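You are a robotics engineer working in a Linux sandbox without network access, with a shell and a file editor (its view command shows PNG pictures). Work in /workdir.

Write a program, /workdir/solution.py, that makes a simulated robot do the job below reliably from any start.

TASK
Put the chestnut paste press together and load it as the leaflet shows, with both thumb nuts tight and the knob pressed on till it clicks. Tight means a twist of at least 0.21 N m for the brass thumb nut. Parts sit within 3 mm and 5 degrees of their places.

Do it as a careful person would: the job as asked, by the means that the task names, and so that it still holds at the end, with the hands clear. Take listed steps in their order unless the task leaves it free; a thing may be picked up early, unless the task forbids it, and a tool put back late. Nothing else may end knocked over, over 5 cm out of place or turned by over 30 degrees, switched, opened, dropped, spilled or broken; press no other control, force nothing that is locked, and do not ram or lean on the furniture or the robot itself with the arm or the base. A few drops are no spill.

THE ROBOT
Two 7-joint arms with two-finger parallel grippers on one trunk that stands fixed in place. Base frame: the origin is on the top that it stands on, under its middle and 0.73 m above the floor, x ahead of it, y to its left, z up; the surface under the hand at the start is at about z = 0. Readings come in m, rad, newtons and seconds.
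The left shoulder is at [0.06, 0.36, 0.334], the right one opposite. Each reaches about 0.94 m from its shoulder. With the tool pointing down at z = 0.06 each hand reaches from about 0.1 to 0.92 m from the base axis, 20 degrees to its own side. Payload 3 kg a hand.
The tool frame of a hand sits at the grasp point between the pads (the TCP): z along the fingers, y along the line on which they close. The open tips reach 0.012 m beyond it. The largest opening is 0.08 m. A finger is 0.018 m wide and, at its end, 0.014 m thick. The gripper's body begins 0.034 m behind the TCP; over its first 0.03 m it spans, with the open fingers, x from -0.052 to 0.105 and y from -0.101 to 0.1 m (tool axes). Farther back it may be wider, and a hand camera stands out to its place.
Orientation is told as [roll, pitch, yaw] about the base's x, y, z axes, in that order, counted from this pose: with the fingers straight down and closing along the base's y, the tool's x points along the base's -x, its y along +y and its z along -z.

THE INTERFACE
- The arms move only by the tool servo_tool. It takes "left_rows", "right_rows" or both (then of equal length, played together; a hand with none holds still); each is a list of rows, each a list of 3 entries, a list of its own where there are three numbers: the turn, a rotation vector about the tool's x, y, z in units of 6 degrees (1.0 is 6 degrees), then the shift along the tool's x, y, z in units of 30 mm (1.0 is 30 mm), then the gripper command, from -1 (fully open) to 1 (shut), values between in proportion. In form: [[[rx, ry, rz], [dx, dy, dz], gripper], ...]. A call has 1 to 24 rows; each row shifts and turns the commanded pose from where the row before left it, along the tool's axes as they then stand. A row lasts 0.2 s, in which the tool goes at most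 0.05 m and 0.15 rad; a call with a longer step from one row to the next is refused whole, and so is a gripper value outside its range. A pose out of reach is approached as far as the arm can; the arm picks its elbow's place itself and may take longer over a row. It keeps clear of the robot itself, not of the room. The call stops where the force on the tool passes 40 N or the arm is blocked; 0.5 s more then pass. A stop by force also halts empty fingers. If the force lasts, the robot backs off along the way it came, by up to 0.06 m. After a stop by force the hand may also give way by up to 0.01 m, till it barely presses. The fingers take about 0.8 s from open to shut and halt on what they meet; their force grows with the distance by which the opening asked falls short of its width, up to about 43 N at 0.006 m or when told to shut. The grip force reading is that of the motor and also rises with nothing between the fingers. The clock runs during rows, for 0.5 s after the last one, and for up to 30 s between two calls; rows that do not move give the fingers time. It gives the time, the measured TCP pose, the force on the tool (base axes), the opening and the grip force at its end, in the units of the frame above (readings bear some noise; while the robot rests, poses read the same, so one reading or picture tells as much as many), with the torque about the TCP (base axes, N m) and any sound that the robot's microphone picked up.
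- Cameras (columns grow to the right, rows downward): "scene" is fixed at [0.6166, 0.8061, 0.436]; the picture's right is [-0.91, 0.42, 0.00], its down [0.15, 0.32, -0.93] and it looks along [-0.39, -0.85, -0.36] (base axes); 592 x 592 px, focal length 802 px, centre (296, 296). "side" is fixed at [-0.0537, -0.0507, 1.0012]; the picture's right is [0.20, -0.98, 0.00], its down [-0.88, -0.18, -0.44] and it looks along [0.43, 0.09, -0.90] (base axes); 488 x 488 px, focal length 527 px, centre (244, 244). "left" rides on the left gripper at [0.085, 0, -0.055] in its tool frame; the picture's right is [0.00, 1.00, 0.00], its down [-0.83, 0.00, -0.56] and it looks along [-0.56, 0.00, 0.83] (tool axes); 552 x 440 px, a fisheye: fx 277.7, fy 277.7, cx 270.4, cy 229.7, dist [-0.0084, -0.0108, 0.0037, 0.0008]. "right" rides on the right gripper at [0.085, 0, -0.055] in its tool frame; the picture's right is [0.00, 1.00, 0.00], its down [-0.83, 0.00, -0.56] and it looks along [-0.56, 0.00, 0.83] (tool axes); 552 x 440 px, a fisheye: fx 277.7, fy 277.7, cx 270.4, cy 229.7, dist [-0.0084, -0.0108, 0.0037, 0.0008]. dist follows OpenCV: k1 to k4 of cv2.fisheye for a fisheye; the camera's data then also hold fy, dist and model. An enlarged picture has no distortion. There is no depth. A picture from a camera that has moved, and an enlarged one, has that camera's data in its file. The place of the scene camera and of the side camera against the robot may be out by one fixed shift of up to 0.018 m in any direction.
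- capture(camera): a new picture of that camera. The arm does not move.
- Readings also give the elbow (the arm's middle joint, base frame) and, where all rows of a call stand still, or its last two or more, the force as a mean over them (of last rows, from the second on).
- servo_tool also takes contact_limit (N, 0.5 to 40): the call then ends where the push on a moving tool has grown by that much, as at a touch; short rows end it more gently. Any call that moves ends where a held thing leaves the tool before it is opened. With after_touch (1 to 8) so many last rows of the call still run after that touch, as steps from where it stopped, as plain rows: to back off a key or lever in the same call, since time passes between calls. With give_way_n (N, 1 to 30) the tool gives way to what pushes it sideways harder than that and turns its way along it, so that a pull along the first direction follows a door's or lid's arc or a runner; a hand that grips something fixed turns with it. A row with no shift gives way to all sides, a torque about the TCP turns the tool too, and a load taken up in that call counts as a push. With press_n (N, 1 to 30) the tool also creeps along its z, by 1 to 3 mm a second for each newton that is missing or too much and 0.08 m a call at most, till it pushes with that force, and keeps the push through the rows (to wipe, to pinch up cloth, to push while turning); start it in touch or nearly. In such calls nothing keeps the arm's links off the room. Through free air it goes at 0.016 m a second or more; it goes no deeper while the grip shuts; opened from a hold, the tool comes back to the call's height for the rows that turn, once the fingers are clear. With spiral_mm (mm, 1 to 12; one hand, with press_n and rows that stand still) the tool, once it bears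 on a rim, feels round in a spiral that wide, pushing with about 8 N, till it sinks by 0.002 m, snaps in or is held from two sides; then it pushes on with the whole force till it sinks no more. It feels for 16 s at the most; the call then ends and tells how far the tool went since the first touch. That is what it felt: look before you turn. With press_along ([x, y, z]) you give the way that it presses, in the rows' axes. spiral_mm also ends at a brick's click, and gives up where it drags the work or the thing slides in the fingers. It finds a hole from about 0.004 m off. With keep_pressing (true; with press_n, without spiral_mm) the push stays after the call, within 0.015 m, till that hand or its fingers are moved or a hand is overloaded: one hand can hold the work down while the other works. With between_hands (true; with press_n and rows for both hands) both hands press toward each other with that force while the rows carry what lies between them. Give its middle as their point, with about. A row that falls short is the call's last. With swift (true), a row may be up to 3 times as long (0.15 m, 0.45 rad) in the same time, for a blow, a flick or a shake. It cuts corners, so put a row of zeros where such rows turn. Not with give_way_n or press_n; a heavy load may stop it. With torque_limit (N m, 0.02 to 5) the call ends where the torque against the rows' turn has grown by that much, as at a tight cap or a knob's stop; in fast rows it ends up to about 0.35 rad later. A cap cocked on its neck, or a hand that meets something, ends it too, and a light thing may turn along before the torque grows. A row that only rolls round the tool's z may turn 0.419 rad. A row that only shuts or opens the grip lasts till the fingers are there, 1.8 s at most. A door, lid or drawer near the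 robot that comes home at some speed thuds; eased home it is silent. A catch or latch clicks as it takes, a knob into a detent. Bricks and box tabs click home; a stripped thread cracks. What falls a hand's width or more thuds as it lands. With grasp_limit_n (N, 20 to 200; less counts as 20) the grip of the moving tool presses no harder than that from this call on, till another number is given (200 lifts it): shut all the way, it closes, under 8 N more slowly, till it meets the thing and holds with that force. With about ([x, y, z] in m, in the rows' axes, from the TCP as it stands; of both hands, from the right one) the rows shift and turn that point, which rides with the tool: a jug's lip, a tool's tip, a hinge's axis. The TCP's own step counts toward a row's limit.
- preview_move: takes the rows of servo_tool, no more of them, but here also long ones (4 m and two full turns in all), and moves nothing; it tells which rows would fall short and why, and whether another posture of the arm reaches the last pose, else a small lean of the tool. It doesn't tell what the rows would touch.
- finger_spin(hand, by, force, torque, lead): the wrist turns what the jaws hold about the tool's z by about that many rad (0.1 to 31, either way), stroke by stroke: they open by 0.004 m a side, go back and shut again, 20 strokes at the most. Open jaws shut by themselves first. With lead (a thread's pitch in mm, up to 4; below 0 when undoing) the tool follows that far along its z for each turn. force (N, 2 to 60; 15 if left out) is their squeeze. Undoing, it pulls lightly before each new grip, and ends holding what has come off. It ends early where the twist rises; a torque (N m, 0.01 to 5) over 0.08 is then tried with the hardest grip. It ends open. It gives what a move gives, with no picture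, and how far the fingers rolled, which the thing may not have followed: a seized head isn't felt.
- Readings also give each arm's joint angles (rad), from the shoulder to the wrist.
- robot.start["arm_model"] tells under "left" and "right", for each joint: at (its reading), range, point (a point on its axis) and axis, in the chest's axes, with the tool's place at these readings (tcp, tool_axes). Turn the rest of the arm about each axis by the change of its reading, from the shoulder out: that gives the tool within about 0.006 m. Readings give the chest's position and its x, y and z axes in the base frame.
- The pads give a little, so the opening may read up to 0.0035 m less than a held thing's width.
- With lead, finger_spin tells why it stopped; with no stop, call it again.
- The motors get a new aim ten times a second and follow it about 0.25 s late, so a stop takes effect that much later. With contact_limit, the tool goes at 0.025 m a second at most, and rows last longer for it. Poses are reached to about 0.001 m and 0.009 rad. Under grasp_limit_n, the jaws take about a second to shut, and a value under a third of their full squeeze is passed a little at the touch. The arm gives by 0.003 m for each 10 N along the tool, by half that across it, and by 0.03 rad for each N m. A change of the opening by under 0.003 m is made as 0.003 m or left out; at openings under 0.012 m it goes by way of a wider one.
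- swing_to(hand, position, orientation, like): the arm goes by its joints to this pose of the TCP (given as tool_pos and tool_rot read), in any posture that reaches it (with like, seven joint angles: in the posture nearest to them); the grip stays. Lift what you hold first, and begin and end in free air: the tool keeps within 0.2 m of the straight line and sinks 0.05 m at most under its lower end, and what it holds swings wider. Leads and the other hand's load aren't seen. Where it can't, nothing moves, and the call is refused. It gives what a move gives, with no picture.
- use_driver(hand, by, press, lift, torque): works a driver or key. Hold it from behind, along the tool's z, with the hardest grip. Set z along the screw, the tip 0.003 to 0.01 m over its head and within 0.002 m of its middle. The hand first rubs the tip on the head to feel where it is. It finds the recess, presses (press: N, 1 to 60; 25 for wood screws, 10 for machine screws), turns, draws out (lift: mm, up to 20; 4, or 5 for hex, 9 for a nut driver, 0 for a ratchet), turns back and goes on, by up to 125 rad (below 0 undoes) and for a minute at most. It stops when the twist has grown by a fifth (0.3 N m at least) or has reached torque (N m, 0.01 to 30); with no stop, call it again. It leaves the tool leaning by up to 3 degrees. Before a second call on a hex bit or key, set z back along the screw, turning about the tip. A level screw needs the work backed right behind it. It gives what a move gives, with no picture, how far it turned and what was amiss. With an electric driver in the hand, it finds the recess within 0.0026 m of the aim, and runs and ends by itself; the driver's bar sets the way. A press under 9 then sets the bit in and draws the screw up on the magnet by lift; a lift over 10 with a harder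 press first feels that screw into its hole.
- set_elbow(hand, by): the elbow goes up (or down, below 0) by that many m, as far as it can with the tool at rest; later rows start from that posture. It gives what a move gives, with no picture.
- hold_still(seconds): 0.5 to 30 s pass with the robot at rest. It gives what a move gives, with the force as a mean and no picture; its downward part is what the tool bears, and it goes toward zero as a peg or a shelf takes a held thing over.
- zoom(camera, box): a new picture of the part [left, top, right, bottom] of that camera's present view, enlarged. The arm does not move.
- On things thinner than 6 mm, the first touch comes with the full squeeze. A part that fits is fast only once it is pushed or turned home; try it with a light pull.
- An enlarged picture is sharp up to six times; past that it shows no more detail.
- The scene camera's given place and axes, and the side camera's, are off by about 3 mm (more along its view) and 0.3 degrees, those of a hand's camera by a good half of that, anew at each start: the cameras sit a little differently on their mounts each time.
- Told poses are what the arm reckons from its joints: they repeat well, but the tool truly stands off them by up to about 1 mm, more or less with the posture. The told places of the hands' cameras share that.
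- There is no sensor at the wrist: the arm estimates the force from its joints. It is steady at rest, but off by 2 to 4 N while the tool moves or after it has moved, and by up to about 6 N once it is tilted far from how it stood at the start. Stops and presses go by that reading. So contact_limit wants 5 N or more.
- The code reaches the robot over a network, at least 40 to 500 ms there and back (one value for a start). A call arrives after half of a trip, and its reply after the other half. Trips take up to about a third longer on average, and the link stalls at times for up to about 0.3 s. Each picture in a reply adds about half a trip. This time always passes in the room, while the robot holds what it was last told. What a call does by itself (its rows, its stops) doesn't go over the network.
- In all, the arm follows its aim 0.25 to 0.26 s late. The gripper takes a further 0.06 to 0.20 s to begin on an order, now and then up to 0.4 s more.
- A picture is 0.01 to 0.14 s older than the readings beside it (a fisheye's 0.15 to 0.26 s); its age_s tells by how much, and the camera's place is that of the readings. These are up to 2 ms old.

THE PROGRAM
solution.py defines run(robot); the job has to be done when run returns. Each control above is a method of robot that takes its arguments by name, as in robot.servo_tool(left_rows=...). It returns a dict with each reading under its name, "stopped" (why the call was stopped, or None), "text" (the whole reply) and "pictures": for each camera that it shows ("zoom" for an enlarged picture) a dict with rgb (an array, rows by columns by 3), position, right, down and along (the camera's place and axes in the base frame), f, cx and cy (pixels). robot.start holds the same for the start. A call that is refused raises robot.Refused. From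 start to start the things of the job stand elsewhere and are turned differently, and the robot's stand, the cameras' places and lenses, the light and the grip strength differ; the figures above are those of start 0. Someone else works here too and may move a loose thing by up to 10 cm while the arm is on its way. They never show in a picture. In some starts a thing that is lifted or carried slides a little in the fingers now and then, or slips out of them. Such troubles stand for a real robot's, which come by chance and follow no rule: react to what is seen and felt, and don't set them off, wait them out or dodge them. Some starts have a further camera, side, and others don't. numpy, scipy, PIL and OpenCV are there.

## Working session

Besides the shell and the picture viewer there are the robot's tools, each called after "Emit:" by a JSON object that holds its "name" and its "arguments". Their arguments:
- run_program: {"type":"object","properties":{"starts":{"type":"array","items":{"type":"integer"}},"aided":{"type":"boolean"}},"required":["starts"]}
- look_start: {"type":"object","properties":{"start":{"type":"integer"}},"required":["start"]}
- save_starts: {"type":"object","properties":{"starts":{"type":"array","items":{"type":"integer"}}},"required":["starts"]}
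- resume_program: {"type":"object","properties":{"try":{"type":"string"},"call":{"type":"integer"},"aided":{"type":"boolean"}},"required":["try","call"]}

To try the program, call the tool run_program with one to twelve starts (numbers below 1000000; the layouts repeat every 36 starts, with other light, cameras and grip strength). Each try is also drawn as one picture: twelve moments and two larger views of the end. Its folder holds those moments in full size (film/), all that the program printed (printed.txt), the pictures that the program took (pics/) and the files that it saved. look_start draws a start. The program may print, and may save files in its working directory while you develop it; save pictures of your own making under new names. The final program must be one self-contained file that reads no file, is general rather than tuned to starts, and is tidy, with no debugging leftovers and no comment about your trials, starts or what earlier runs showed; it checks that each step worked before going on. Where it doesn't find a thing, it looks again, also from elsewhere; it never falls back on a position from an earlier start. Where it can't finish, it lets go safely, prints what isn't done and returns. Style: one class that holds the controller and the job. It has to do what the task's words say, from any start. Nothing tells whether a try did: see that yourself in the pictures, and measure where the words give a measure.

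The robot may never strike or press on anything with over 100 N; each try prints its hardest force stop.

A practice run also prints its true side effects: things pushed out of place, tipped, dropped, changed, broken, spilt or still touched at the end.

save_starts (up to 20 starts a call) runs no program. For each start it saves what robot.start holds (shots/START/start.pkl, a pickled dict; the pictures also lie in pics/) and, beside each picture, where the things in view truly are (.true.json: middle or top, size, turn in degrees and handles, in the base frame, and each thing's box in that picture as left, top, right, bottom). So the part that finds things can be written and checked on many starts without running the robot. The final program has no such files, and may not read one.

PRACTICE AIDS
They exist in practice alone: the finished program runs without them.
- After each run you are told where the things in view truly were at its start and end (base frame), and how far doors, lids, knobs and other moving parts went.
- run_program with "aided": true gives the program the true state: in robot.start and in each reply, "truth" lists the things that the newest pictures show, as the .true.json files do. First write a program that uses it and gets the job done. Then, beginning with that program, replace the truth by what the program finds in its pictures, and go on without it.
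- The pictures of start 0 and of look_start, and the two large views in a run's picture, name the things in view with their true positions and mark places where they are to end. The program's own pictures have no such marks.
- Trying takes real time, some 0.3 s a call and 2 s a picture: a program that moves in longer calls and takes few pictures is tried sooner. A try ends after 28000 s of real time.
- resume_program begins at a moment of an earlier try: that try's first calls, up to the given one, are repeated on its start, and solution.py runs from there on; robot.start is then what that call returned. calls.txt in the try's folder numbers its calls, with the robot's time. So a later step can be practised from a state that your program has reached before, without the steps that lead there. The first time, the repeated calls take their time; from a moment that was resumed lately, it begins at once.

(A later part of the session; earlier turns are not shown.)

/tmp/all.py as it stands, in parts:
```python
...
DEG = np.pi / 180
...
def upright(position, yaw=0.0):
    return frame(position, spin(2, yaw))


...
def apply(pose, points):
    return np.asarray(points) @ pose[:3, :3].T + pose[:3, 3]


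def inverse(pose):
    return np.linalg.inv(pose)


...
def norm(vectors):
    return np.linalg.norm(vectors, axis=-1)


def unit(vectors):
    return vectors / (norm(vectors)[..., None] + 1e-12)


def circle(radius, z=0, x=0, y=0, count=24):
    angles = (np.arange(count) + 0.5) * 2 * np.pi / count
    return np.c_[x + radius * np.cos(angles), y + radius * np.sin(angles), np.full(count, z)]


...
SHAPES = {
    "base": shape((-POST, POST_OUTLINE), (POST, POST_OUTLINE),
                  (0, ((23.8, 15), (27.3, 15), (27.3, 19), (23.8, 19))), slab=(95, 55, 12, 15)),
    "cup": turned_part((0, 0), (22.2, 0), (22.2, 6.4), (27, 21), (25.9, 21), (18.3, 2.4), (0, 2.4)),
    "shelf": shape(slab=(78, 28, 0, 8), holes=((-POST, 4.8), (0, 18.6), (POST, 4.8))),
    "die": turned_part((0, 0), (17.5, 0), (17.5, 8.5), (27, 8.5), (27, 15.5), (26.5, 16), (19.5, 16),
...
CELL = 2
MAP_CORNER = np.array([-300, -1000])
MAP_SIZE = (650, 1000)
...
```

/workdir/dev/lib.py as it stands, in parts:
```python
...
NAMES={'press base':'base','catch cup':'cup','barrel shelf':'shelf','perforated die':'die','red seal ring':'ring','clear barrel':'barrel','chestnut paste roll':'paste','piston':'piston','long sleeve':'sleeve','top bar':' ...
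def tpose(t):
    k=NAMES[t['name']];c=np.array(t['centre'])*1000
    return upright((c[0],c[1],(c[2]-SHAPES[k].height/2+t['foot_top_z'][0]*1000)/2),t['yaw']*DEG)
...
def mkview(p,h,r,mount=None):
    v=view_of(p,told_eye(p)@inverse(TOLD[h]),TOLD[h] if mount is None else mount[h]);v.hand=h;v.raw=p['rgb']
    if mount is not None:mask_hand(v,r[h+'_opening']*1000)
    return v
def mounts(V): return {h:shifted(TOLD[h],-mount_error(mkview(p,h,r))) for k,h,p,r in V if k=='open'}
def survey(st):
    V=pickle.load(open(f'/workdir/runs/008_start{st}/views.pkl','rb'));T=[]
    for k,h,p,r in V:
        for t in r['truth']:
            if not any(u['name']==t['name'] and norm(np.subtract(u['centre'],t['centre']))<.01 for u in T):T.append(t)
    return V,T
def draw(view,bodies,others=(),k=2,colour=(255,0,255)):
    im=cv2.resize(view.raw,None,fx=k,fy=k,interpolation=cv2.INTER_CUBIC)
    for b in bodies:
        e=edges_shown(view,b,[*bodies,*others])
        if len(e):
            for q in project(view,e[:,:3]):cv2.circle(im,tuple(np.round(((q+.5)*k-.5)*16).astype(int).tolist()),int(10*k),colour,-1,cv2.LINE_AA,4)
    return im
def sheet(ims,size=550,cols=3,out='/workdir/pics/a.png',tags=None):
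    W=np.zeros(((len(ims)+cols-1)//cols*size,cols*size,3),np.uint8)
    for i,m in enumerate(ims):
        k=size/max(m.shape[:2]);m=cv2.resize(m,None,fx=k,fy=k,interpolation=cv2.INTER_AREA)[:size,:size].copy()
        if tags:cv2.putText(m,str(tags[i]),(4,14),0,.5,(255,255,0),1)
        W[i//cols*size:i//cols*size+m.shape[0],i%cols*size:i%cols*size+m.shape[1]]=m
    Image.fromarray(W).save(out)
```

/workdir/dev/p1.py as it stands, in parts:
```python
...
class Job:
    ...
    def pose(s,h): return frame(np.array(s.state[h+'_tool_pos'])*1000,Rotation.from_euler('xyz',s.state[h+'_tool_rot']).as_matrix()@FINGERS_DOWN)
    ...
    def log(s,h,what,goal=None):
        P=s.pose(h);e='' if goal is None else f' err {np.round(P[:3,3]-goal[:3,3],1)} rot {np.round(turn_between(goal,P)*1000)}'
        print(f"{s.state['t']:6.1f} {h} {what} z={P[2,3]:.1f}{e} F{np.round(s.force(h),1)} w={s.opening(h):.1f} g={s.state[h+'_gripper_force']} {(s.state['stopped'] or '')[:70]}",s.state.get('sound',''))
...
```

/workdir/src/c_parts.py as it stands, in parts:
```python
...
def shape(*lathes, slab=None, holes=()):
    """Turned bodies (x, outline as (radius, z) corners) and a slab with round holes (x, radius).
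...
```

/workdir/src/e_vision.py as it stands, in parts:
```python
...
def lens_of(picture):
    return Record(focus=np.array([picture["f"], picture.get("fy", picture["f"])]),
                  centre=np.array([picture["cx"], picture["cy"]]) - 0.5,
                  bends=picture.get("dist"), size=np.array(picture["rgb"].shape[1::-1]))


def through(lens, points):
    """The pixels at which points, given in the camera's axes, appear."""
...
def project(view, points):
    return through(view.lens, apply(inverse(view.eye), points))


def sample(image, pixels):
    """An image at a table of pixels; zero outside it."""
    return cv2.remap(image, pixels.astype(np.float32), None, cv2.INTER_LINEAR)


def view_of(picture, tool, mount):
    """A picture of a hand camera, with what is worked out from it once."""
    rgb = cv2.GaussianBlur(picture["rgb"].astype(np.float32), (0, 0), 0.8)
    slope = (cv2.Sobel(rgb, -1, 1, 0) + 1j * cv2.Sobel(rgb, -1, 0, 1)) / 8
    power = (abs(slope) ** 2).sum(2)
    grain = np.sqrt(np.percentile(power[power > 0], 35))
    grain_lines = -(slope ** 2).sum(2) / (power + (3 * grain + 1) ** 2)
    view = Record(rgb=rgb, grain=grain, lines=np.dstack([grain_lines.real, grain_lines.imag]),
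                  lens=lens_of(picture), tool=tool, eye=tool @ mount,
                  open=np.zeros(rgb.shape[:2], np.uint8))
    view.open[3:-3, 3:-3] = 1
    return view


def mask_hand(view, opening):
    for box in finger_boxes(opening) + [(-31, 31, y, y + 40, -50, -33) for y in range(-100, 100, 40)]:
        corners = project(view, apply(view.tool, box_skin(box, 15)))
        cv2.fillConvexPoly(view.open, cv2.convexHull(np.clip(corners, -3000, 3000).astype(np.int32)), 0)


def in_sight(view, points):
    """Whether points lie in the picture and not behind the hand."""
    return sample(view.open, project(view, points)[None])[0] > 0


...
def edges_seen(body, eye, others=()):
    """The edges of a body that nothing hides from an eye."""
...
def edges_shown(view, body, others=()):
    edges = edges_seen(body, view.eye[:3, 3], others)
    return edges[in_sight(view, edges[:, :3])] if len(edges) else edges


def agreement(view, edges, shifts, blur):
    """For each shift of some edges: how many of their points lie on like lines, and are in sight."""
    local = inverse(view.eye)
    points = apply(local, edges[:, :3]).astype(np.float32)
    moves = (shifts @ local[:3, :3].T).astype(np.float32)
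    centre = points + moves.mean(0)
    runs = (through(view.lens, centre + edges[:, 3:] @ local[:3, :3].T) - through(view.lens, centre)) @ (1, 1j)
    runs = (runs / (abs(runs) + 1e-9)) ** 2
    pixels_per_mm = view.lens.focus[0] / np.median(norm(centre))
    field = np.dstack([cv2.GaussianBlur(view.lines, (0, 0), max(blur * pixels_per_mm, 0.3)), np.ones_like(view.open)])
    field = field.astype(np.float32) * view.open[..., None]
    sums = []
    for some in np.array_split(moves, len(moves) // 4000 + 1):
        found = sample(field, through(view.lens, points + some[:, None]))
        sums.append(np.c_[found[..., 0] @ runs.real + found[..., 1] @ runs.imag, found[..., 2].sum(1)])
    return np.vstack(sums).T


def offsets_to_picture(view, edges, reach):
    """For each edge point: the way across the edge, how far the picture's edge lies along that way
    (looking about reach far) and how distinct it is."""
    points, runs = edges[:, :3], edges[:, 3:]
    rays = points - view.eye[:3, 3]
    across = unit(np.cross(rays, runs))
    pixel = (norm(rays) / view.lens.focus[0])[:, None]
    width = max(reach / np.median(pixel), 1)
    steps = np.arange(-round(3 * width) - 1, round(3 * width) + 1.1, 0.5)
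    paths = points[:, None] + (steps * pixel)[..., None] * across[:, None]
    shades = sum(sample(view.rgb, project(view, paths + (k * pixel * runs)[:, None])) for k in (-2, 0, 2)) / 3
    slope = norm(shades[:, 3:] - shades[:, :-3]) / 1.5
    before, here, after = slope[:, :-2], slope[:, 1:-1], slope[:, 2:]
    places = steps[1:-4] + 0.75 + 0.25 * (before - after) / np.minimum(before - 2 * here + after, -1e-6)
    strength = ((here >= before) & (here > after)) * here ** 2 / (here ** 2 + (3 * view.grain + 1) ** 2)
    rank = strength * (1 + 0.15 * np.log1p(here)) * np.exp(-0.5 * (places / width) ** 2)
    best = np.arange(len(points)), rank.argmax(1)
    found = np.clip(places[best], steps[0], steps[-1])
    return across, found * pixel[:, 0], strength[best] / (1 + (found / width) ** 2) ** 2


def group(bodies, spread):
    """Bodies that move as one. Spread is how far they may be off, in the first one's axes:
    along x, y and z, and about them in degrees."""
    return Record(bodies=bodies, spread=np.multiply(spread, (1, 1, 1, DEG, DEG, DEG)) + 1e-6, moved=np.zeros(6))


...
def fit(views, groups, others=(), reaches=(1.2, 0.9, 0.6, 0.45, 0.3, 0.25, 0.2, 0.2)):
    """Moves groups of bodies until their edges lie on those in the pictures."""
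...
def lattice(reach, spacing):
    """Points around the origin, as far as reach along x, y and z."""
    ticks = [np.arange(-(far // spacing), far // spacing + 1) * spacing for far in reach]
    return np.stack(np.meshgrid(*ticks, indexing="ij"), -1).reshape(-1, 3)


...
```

View /workdir/pics/a.png

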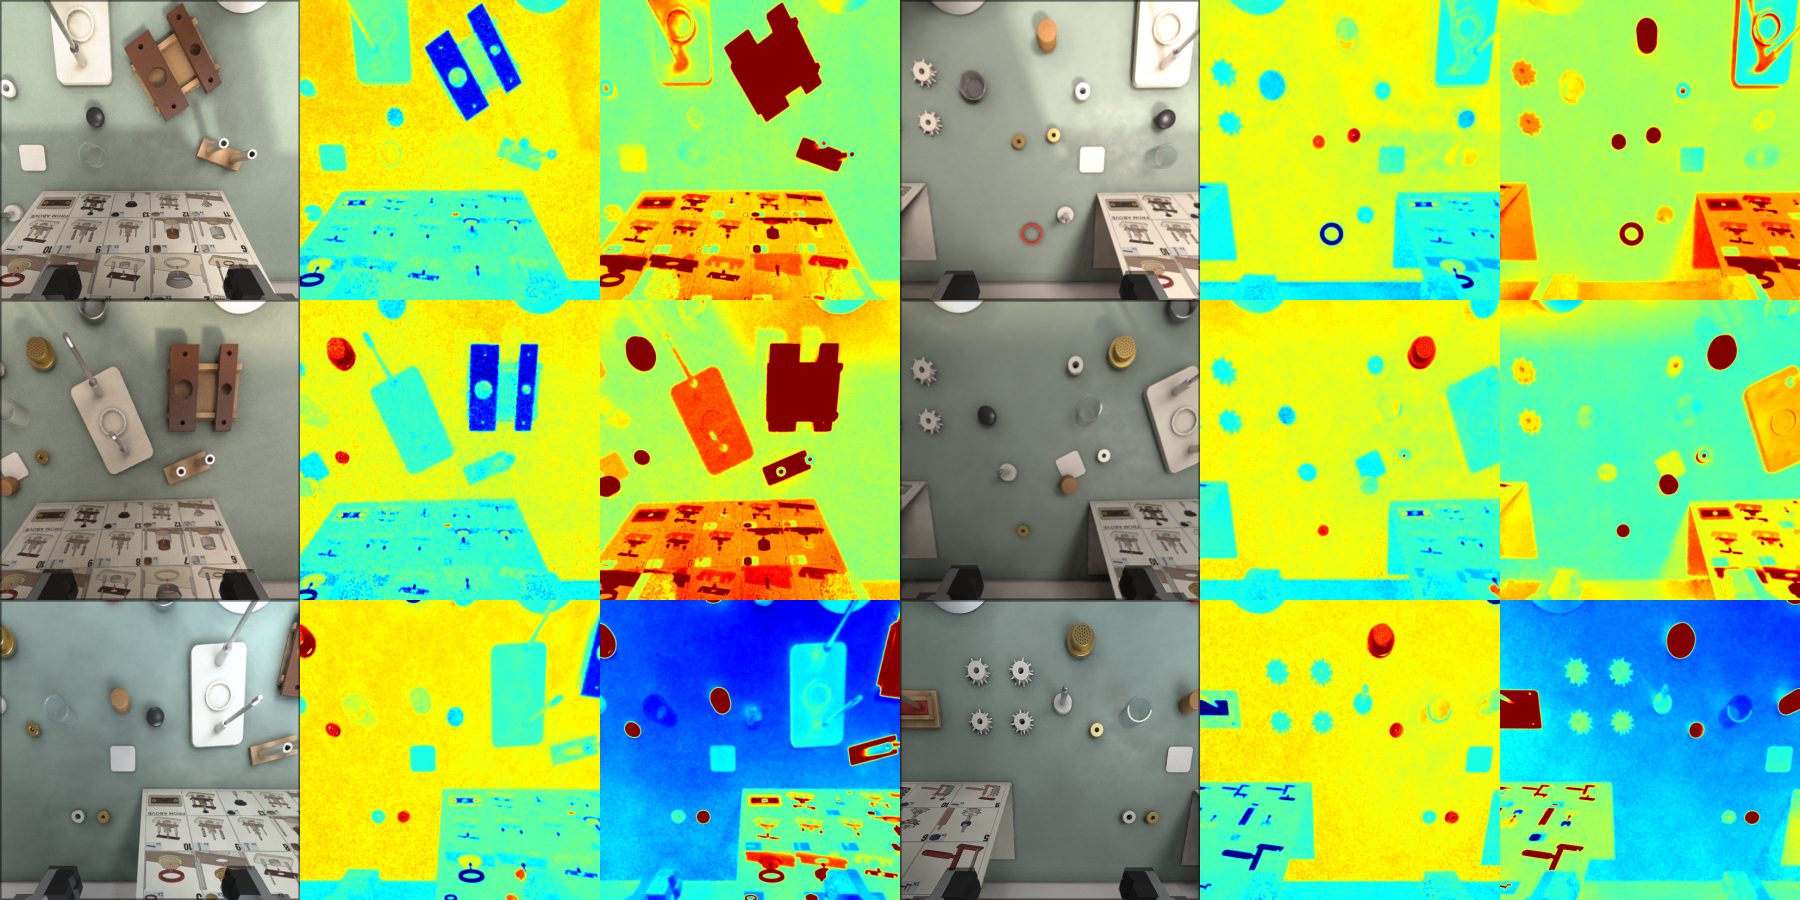

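```bash
cd /workdir && python3 - <<'E'
s=open('/workdir/src/e_vision.py').read()
s=s.replace('''def mask_hand(''','''def tints_of(rgb):
    """Brightness, greenness and warmth of each pixel, against those of the green table."""
    red, green, blue = np.log(cv2.GaussianBlur(rgb, (0, 0), 1) + 10).transpose(2, 0, 1)
    tints = np.dstack([green, green - (red + blue) / 2, red - blue])
    greenish = tints[(tints[..., 1] > 0.045) & (tints[..., 1] < 0.13) & (tints[..., 2] < 0.4)]
    return tints - (np.median(greenish, 0) if len(greenish) > 3000 else np.float32([5, 0.08, 0.05]))


def mask_hand(''')
s=s.replace("view = Record(rgb=rgb, grain=grain,","view = Record(rgb=rgb, tints=tints_of(rgb), grain=grain,")
open('/workdir/src/e_vision.py','w').write(s)
E
cat > dev/v4.py <<'E'
from lib import *
PROBE=dict(base=(40,18),cup=(12,2.4),shelf=(23,8),die=(23,16),ring=(23.5,7),barrel=(22,50),paste=(10,35),piston=(13,12),sleeve=(6.8,82),bar=(14,10),bush=(11,18),nut=(9.5,14),knob=(10,23))
out={k:[] for k in PROBE};err={k:[] for k in PROBE};cnt={k:[] for k in PROBE};ims=[]
for st in range(12):
    V,T=survey(st);M=mounts(V);views=[mkview(p,h,r,M) for k,h,p,r in V if k=='zoom']
    B=[Record(kind=NAMES[t['name']],pose=tpose(t)) for t in T if t['name'] in NAMES]
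    if len(B)!=15:print(st,len(B))
    for b in B:
        p0=b.pose.copy();fit(views,[group([b],(3,3,2,0,0,2 if SHAPES[b.kind].slab else 0))],reaches=(1.5,1.2,1,1));err[b.kind].append(b.pose[:3,3]-p0[:3,3]);n=0
        for v in views:
            ring=apply(b.pose,circle(*PROBE[b.kind],count=12))
            if in_sight(v,ring).all():
                s,c=agreement(v,edges_shown(v,b),np.zeros((1,3)),.1);n+=1
                out[b.kind].append(np.r_[np.median(sample(v.tints,project(v,ring)[None])[0],0),s/c])
        cnt[b.kind].append(n)
    if st==2:sheet([draw(v,B) for v in views[:2]+views[4:5]],640)
for k in out:
    a=np.array(out[k]);print(k.ljust(7),'n',min(cnt[k]),*[np.percentile(a[:,i],(0,15,50,85,100)) for i in range(4)]);e=np.array(err[k]);print('        err',e.mean(0),e.std(0))
E
cd dev && time python3 v4.py
```

```text
base    n 2 [0.02 0.19 0.34 0.46 0.65] [-0.08 -0.06 -0.06 -0.05 -0.04] [-0.07 -0.02  0.07  0.12  0.19] [0.59 0.64 0.74 0.78 0.81]
        err [-0.2   0.33  0.82] [0.56 0.51 0.81]
cup     n 1 [-0.7  -0.44 -0.13  0.45  0.76] [-0.1  -0.09 -0.08 -0.07 -0.05] [-0.08 -0.01  0.02  0.05  0.08] [0.41 0.54 0.64 0.78 0.92]
        err [-0.01 -0.14 -0.23] [0.4  0.31 0.72]
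shelf   n 1 [-0.95 -0.78 -0.49 -0.34 -0.24] [-0.18 -0.17 -0.16 -0.14 -0.14] [0.25 0.29 0.4  0.52 0.69] [0.43 0.65 0.74 0.81 0.84]
        err [-0.41  0.71 -0.52] [1.04 0.85 0.77]
die     n 1 [-0.68 -0.46 -0.07  0.24  0.58] [-0.02  0.07  0.07  0.08  0.09] [0.07 0.59 0.65 0.7  0.71] [0.52 0.67 0.79 0.86 0.92]
        err [-0.35  0.04 -0.46] [0.66 0.71 0.97]
ring    n 1 [-1.   -0.73 -0.59 -0.38 -0.3 ] [-0.39 -0.38 -0.36 -0.33 -0.32] [0.66 0.73 0.85 0.97 1.04] [0.8  0.91 0.95 0.96 0.97]
        err [-0.31  0.29 -0.96] [0.86 1.07 1.52]
barrel  n 1 [-0.34 -0.19 -0.1   0.06  0.38] [-0.05 -0.02 -0.01 -0.    0.  ] [-0.05 -0.03 -0.02 -0.01  0.01] [0.19 0.35 0.48 0.56 0.64]
        err [-0.42  0.14 -0.65] [0.64 0.53 1.11]
paste   n 2 [-0.59 -0.31 -0.13 -0.05  0.04] [-0.05 -0.05 -0.03 -0.03 -0.02] [0.57 0.59 0.64 0.68 0.73] [0.46 0.68 0.84 0.9  0.94]
        err [-0.3   0.55 -1.17] [0.64 0.6  0.88]
piston  n 1 [-0.26  0.15  0.27  0.32  0.45] [-0.08 -0.07 -0.07 -0.07 -0.05] [-0.06  0.04  0.07  0.08  0.1 ] [0.44 0.62 0.68 0.75 0.82]
        err [-0.48  0.21 -0.23] [0.97 0.88 0.88]
sleeve  n 1 [-0.29 -0.09  0.2   0.36  0.45] [-0.09 -0.08 -0.07 -0.06 -0.05] [-0.05 -0.02  0.02  0.05  0.09] [0.53 0.66 0.76 0.82 0.89]
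        err [-0.44  0.23 -0.57] [1.   0.61 0.84]
bar     n 1 [-0.88 -0.78 -0.52 -0.37 -0.27] [-0.17 -0.16 -0.15 -0.14 -0.13] [0.22 0.29 0.4  0.53 0.66] [0.27 0.66 0.73 0.77 0.83]
        err [-0.44  0.39 -0.37] [1.17 0.83 0.66]
bush    n 2 [-0.03  0.24  0.36  0.43  0.54] [-0.08 -0.07 -0.07 -0.06 -0.05] [-0.08 -0.03  0.05  0.08  0.11] [0.49 0.88 0.92 0.95 0.98]
        err [-0.31  0.31 -0.42] [0.89 0.72 1.31]
nut     n 1 [-0.62 -0.39 -0.14  0.43  0.61] [-0.06  0.06  0.07  0.08  0.11] [-0.07  0.33  0.65  0.7   0.76] [0.08 0.7  0.84 0.88 0.97]
        err [-0.1   0.27 -1.01] [0.86 0.94 0.95]
knob    n 2 [-1.28 -1.09 -0.86 -0.58 -0.46] [-0.1  -0.09 -0.09 -0.09 -0.08] [-0.    0.02  0.02  0.04  0.05] [0.61 0.72 0.86 0.92 0.98]
        err [-0.2   0.12 -1.7 ] [0.81 0.68 1.25]
real	0m10.938s
user	0m14.960s
sys	0m0.172s
```

View /workdir/pics/a.png

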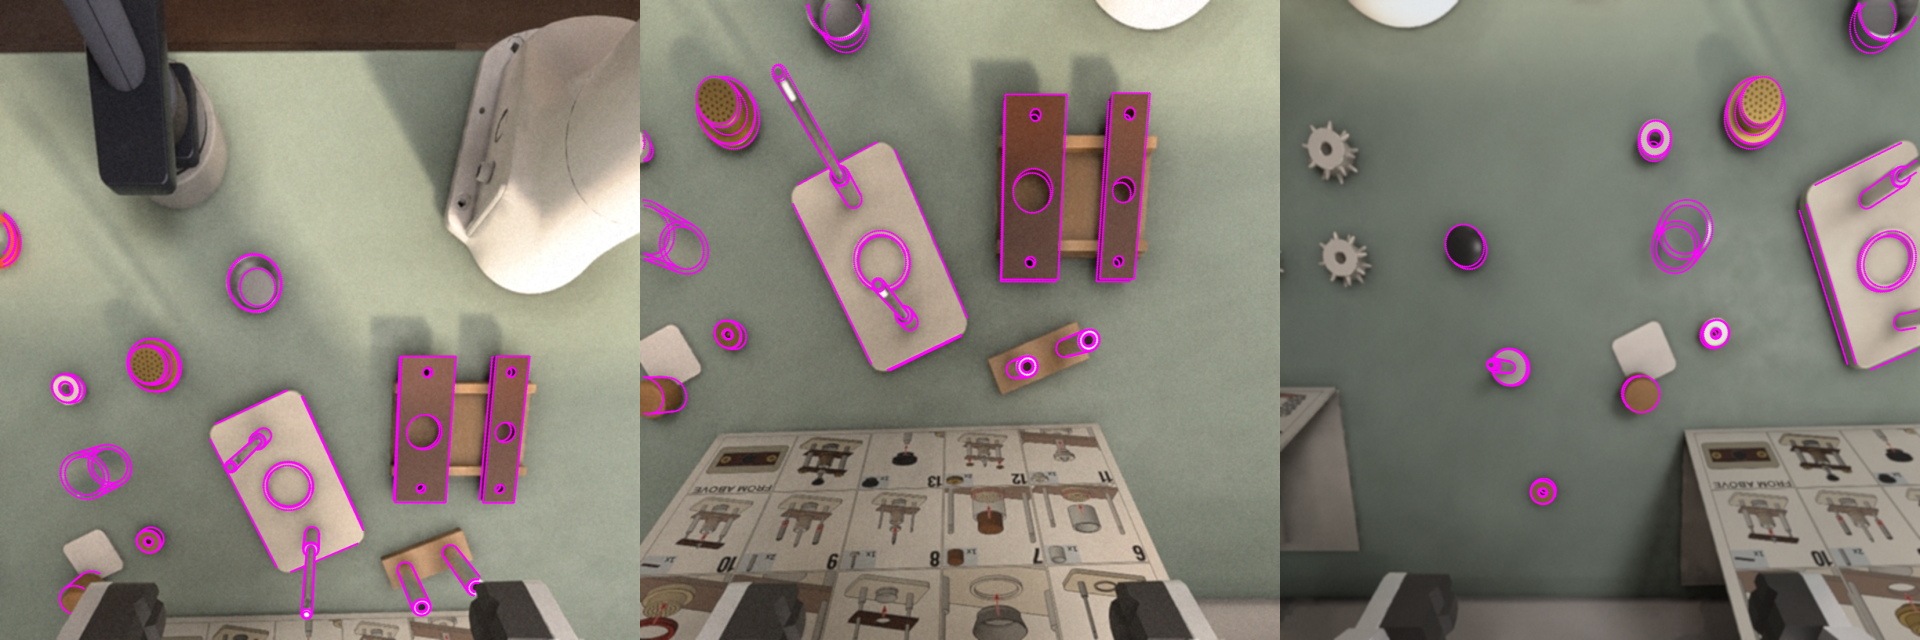

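```bash
cd /workdir && python3 - <<'E'
s=open('/workdir/src/e_vision.py').read()
i=s.index('def agreement(');j=s.index('def offsets_to_picture')
s=s[:i]+'''def line_field(view, blur):
    """The direction of the picture's lines, blurred by some pixels, and where they are in sight."""
    blur = max(round(blur, 1), 0.3)
    if blur not in view.fields:
        field = np.dstack([cv2.GaussianBlur(view.lines, (0, 0), blur), np.ones_like(view.open)])
        view.fields = {blur: (field * view.open[..., None]).astype(np.float32)}
    return view.fields[blur]


def agreement(view, edges, shifts, blur):
    """For each shift of some edges: how many of their points lie on like lines, and are in sight."""
    local = inverse(view.eye)
    points = apply(local, edges[:, :3]).astype(np.float32)
    moves = (shifts @ local[:3, :3].T).astype(np.float32)
    middle = points + moves.mean(0)
    runs = through(view.lens, middle + edges[:, 3:] @ local[:3, :3].T) - through(view.lens, middle)
    runs = (unit(runs) @ (1, 1j)) ** 2
    field = line_field(view, blur * view.lens.focus[0] / norm(middle.mean(0)))
    sums = []
    for some in np.array_split(moves, len(moves) // 4000 + 1):
        found = sample(field, through(view.lens, points + some[:, None]))
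        sums.append(np.c_[found[..., 0] @ runs.real + found[..., 1] @ runs.imag, found[..., 2].sum(1)])
    return np.vstack(sums).T


'''+s[j:]
s=s.replace("lens=lens_of(picture), tool=tool,","fields={}, lens=lens_of(picture), tool=tool,")
s=s.replace('''    return sample(view.open, project(view, points)[None])[0] > 0''','''    return sample(view.open, project(view, points)) > 0''')
s=s.replace('''    """An image at a table of pixels; zero outside it."""
    return cv2.remap(image, pixels.astype(np.float32), None, cv2.INTER_LINEAR)''','''    """An image at any array of pixels; zero outside it."""
    flat = pixels.astype(np.float32).reshape(-1, 2)
    table = np.pad(flat, ((0, 1000 - len(flat) % 1000), (0, 0))).reshape(-1, 1000, 2)
    found = cv2.remap(image, table, None, cv2.INTER_LINEAR).reshape(-1, *image.shape[2:])
    return found[:len(flat)].reshape(pixels.shape[:-1] + image.shape[2:])''')
s=s.replace("return edges[in_sight(view, edges[:, :3])] if len(edges) else edges","return edges[in_sight(view, edges[:, :3])]")
open('/workdir/src/e_vision.py','w').write(s)
E
cat > src/f_find.py <<'E'
# ----------------------------------------------------------------------------------------------
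# Finding parts and obstacles
# ----------------------------------------------------------------------------------------------

def looks(probe, brightness, greenness, warmth, rest=0, shiny=False):
    """The ranges of a part's tints on a circle (radius, z) on top of it, and the height at which
    it waits. A shiny part may also be white with glare."""
    return Record(probe=circle(*probe, count=9), rest=rest, shiny=shiny,
                  ranges=np.array([brightness, greenness, warmth]).T)


PALE = (-0.3, 1), (-0.1, -0.04), (-0.1, 0.2)
WOOD = (-1.2, 0), (-0.21, -0.11), (0.2, 0.8)
BRASS = (-1, 1), (0.02, 0.13), (0.3, 0.85)
LOOKS = {
    "base": looks((40, 18), *PALE),
    "cup": looks((12, 2.4), (-1, 1), (-0.12, -0.04), (-0.1, 0.12)),
    "shelf": looks((23, 8), *WOOD, rest=15),
    "die": looks((23, 16), *BRASS, shiny=True),
    "ring": looks((23.5, 7), (-1.2, 0), (-0.45, -0.27), (0.6, 1.2)),
    "barrel": looks((22, 50), (-0.6, 0.6), (-0.05, 0.02), (-0.1, 0.08)),
    "paste": looks((10, 35), (-0.8, 0.3), (-0.07, 0), (0.45, 0.85)),
    "piston": looks((13, 12), *PALE),
    "sleeve": looks((6.8, 82), *PALE, rest=12),
    "bar": looks((14, 10), *WOOD, rest=15),
    "bush": looks((11, 18), *PALE),
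    "nut": looks((9.5, 14), *BRASS, shiny=True),
    "knob": looks((10, 23), (-1.8, -0.35), (-0.12, -0.06), (-0.08, 0.12)),
}


def tint_match(view, kind, probes):
    """How well the colour on some circles of points suits a kind of part, from 0 to 1."""
    pixels = project(view, probes)
    tints = np.median(sample(view.tints, pixels), -2)
    off = (tints - np.clip(tints, *LOOKS[kind].ranges)) / (0.25, 0.025, 0.1)
    match = np.exp(-(off ** 2).sum(-1))
    if LOOKS[kind].shiny:
        match = np.maximum(match, 0.8 * (np.median(sample(view.rgb[..., 0], pixels), -1) > 235))
    return match


def likeness(views, body, others=()):
    """How well edges and colour in the pictures bear a body out, from 0 to 1."""
    total, count, tints = 0, 0, []
    for view in views:
        edges = edges_shown(view, body, others)
        if len(edges):
            total += agreement(view, edges, np.zeros((1, 3)), 0)[0, 0]
            count += len(edges)
            probe = apply(body.pose, LOOKS[body.kind].probe)
            probe = probe[in_sight(view, probe)]
            tints += [tint_match(view, body.kind, probe)] if len(probe) > 2 else []
    if not tints:
        return 0
    return total / (count + 0.03 * len(SHAPES[body.kind].creases)) * (max(tints) + np.mean(tints)) / 2


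def rough_places(views, kind, places, count):
    """The likeliest of some places for a standing part, as poses."""
    form = SHAPES[kind]
    seen = [in_sight(view, places + (0, 0, LOOKS[kind].probe[0, 2])) for view in views]
    tints = np.zeros(len(places))
    for view, part in zip(views, seen):
        tints[part] = np.maximum(tints[part], tint_match(view, kind, places[part, None] + LOOKS[kind].probe))
    suits = tints > 0.3
    yaws = np.arange(0, 180, 3) * DEG if form.slab else [0]
    sums = np.zeros((len(yaws), 2, len(places)))
    for view, part in zip(views, seen):
        for yaw, total in zip(yaws, sums):
            if (part & suits).any():
                edges = edges_seen(Record(kind=kind, pose=upright((0, 0, 0), yaw)), np.array([0, 0, 500]))
                edges = edges[np.linspace(0, len(edges) - 1, 80).astype(int)]
                total[:, part & suits] += agreement(view, edges, places[part & suits], 1.3)
    scores = tints * sums[:, 0] / (sums[:, 1] + 20)
    best, poses = scores.max(0), []
    while len(poses) < count and best.max() > 0.03:
        at = best.argmax()
        poses.append(upright(places[at], yaws[scores[:, at].argmax()]))
        best[norm(places - places[at]) < 12] = 0
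    return poses


def find(views, kind, places, count=6):
    """The parts of a kind that may stand at some places, the likeliest first."""
    found = []
    for pose in rough_places(views, kind, places, count):
        body = Record(kind=kind, pose=pose)
        spread = (3, 3, 2, 0, 0, 2 if SHAPES[kind].slab else 0)
        fit(views, [group([body], spread)], reaches=(2, 1.5, 1, 1))
        body.likeness = likeness(views, body)
        found.append(body)
    return sorted(found, key=lambda body: -body.likeness)


def table_mask(view):
    _, greenness, warmth = view.tints.transpose(2, 0, 1)
    mask = (abs(greenness) < 0.035) & (abs(warmth) < 0.22) & (view.open > 0)
    return cv2.morphologyEx(mask.astype(np.uint8), cv2.MORPH_OPEN, np.ones((5, 5), np.uint8))


def carved_heights(views):
    """How high things may be at most: where a picture shows the table, all in front of it is free."""
    cells = np.moveaxis(np.indices(MAP_SIZE), 0, -1) * CELL + MAP_CORNER + CELL / 2
    heights = np.full(MAP_SIZE, np.inf, np.float32)
    masks = [table_mask(view) for view in views]
    for z in (0, 8, 16, 25, 35, 50, 65, 80, 100, 125, 150, 180, 220, 270):
        for view, mask in zip(views, masks):
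            unknown = np.isinf(heights)
            points = np.insert(cells[unknown], 2, z, 1)
            heights[unknown] = np.where(sample(mask, project(view, points)), z, np.inf)
    return heights
E
cat > dev/v5.py <<'E'
from lib import *
ims=[]
for st in map(int,sys.argv[1:]):
    V,T=survey(st);M=mounts(V);views=[mkview(p,h,r,M) for k,h,p,r in V if k=='zoom']
    B=[Record(kind=NAMES[t['name']],pose=tpose(t)) for t in T if t['name'] in NAMES];t0=time.time();line=[]
    for kind in LOOKS:
        t1=time.time();F=find(views,kind,lattice((340,680,0),2.5)+(320,40,LOOKS[kind].rest))
        tr=[b for b in B if b.kind==kind];good=[max([f.likeness for f in F if norm(f.pose[:2,3]-b.pose[:2,3])<4]+[-1]) for b in tr]
        bad=[f for f in F if all(norm(f.pose[:2,3]-b.pose[:2,3])>=4 for b in tr)]
        what=min(T,key=lambda t:norm(np.array(t['centre'][:2])*1000-bad[0].pose[:2,3]))['name'].split()[-1] if bad else ''
        line.append(f"{kind} {min(good):.2f}/{bad[0].likeness if bad else 0:.2f}{' '+what if bad and bad[0].likeness>min(good)*.6 else ''}")
    print(st,round(time.time()-t0),'s',' | '.join(line),flush=True)
E
cd dev && (OMP_NUM_THREADS=1 OPENBLAS_NUM_THREADS=1 python3 v5.py 0 1 2 3 4 5 > /tmp/a.txt & OMP_NUM_THREADS=1 OPENBLAS_NUM_THREADS=1 python3 v5.py 6 7 8 9 10 11 > /tmp/b.txt; wait; cat /tmp/a.txt /tmp/b.txt)
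```

```text
0 34 s base 0.71/0.40 | cup 0.67/0.58 base | shelf 0.72/0.44 shelf | die 0.81/0.41 | ring 0.94/0.00 | barrel -1.00/0.58 ring | paste 0.78/0.15 | piston 0.71/0.44 bush | sleeve 0.71/0.26 | bar 0.72/0.44 bar | bush 0.91/0.64 wheel | nut 0.82/0.62 bush | knob 0.78/0.47 cup
1 35 s base 0.69/0.34 | cup 0.73/0.56 ring | shelf 0.69/0.38 | die 0.74/0.47 die | ring 0.94/0.00 | barrel 0.46/0.56 ring | paste 0.90/0.27 | piston 0.71/0.37 | sleeve 0.70/0.38 | bar 0.71/0.43 bar | bush 0.91/0.60 cup | nut 0.81/0.55 bush | knob 0.84/0.42
2 34 s base 0.63/0.31 | cup 0.59/0.62 ring | shelf 0.62/0.35 | die 0.70/0.26 | ring 0.90/0.00 | barrel -1.00/0.74 ring | paste 0.55/0.29 | piston 0.63/0.45 bush | sleeve 0.58/0.28 | bar 0.65/0.38 | bush 0.86/0.57 knob | nut 0.65/0.24 | knob 0.82/0.37
3 35 s base 0.76/0.35 | cup 0.70/0.63 base | shelf 0.76/0.47 leaflet | die 0.77/0.33 | ring 0.93/0.16 | barrel -1.00/0.44 ring | paste 0.84/0.49 | piston 0.68/0.40 | sleeve 0.76/0.38 | bar 0.80/0.43 | bush 0.93/0.66 wheel | nut 0.81/0.65 bush | knob 0.74/0.59 wheel
4 31 s base 0.67/0.33 | cup 0.63/0.55 base | shelf 0.59/0.36 bar | die 0.70/0.37 | ring 0.93/0.00 | barrel 0.48/0.48 ring | paste 0.84/0.33 | piston 0.67/0.35 | sleeve 0.67/0.28 | bar 0.68/0.41 bar | bush 0.88/0.60 wheel | nut 0.75/0.18 | knob 0.83/0.34
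5 33 s base 0.77/0.37 | cup 0.66/0.59 base | shelf 0.74/0.42 | die 0.83/0.36 | ring 0.95/0.22 | barrel 0.59/0.44 ring | paste 0.89/0.28 | piston 0.65/0.42 bush | sleeve 0.73/0.45 bun | bar 0.69/0.38 | bush 0.90/0.60 wheel | nut 0.81/0.43 | knob 0.88/0.43
6 31 s base 0.74/0.38 | cup -1.00/0.71 base | shelf 0.76/0.48 shelf | die 0.65/0.35 | ring 0.94/0.15 | barrel -1.00/0.44 piston | paste 0.87/0.49 | piston 0.70/0.35 | sleeve 0.79/0.38 | bar 0.69/0.43 bar | bush 0.86/0.56 wheel | nut 0.73/0.22 | knob 0.80/0.57 wheel
7 35 s base 0.75/0.33 | cup 0.61/0.62 base | shelf 0.81/0.45 | die 0.73/0.45 die | ring 0.93/0.00 | barrel 0.52/0.46 die | paste 0.88/0.34 | piston 0.70/0.29 | sleeve 0.70/0.24 | bar 0.76/0.44 | bush 0.90/0.55 wheel | nut 0.77/0.66 bush | knob 0.85/0.41
8 36 s base 0.78/0.40 | cup 0.59/0.64 base | shelf 0.74/0.41 | die 0.77/0.35 | ring 0.93/0.05 | barrel -1.00/0.42 base | paste 0.81/0.25 | piston 0.69/0.36 | sleeve 0.74/0.34 | bar 0.75/0.45 | bush 0.91/0.55 wheel | nut 0.33/0.43 bush | knob 0.78/0.46
9 34 s base 0.72/0.38 | cup 0.64/0.67 base | shelf 0.65/0.34 | die 0.74/0.35 | ring 0.93/0.01 | barrel -1.00/0.49 ring | paste 0.80/0.28 | piston 0.68/0.44 bush | sleeve 0.70/0.28 | bar 0.60/0.33 | bush 0.90/0.64 nut | nut 0.79/0.67 bush | knob 0.73/0.51 frame
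10 32 s base 0.72/0.35 | cup 0.59/0.53 base | shelf 0.72/0.40 | die 0.70/0.34 | ring 0.87/0.09 | barrel 0.33/0.39 ring | paste 0.68/0.28 | piston 0.62/0.28 | sleeve 0.68/0.36 | bar 0.69/0.43 bar | bush 0.72/0.40 | nut 0.59/0.23 | knob 0.70/0.46 leaflet
11 38 s base 0.75/0.36 | cup 0.70/0.67 base | shelf 0.80/0.56 shelf | die 0.79/0.44 | ring 0.95/0.28 | barrel -1.00/0.42 die | paste 0.79/0.35 | piston 0.68/0.39 | sleeve 0.74/0.41 | bar 0.77/0.51 bar | bush 0.89/0.63 wheel | nut 0.81/0.33 | knob 0.82/0.47
```

```bash
cd /workdir && cat > dev/v6.py <<'E'
from lib import *
ims=[];tags=[]
for st,kind in((6,'cup'),(8,'nut'),(10,'barrel'),(0,'barrel'),(9,'barrel')):
    V,T=survey(st);M=mounts(V);views=[mkview(p,h,r,M) for k,h,p,r in V if k=='zoom']
    for b in [Record(kind=NAMES[t['name']],pose=tpose(t)) for t in T if NAMES.get(t['name'])==kind]:
        for v in views:
            if in_sight(v,b.pose[None,:3,3])[0]:
                u=project(v,b.pose[:3,3]+(0,0,SHAPES[kind].height/2));ims.append(cv2.getRectSubPix(v.raw,(100,100),tuple(u)));tags.append(f'{st} {kind} {likeness([v],b):.2f}')
        print(st,kind,b.pose[:3,3])
sheet(ims,200,8,tags=tags)
for st in (2,6):
    V,T=survey(st);M=mounts(V);views=[mkview(p,h,r,M) for k,h,p,r in V if k=='fish'];t0=time.time()
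    H=carved_heights(views);print(time.time()-t0)
    im=cv2.applyColorMap(np.clip(np.minimum(H,300)*.85,0,255).astype(np.uint8),cv2.COLORMAP_TURBO)[::-1,::-1,::-1]
    Image.fromarray(np.ascontiguousarray(im)).save(f'/tmp/h{st}.png')
Image.fromarray(np.hstack([np.array(Image.open(f'/tmp/h{st}.png')) for st in(2,6)])).save('/workdir/pics/b.png')
E
cd dev && python3 v6.py
```

```text
6 cup [105.   203.    -0.25]
8 nut [473. -41.   0.]
8 nut [591. -70.   0.]
10 barrel [154. -10.   0.]
0 barrel [398.  26.   0.]
9 barrel [155.  78.   0.]
3.445483446121216
3.1206822395324707
```

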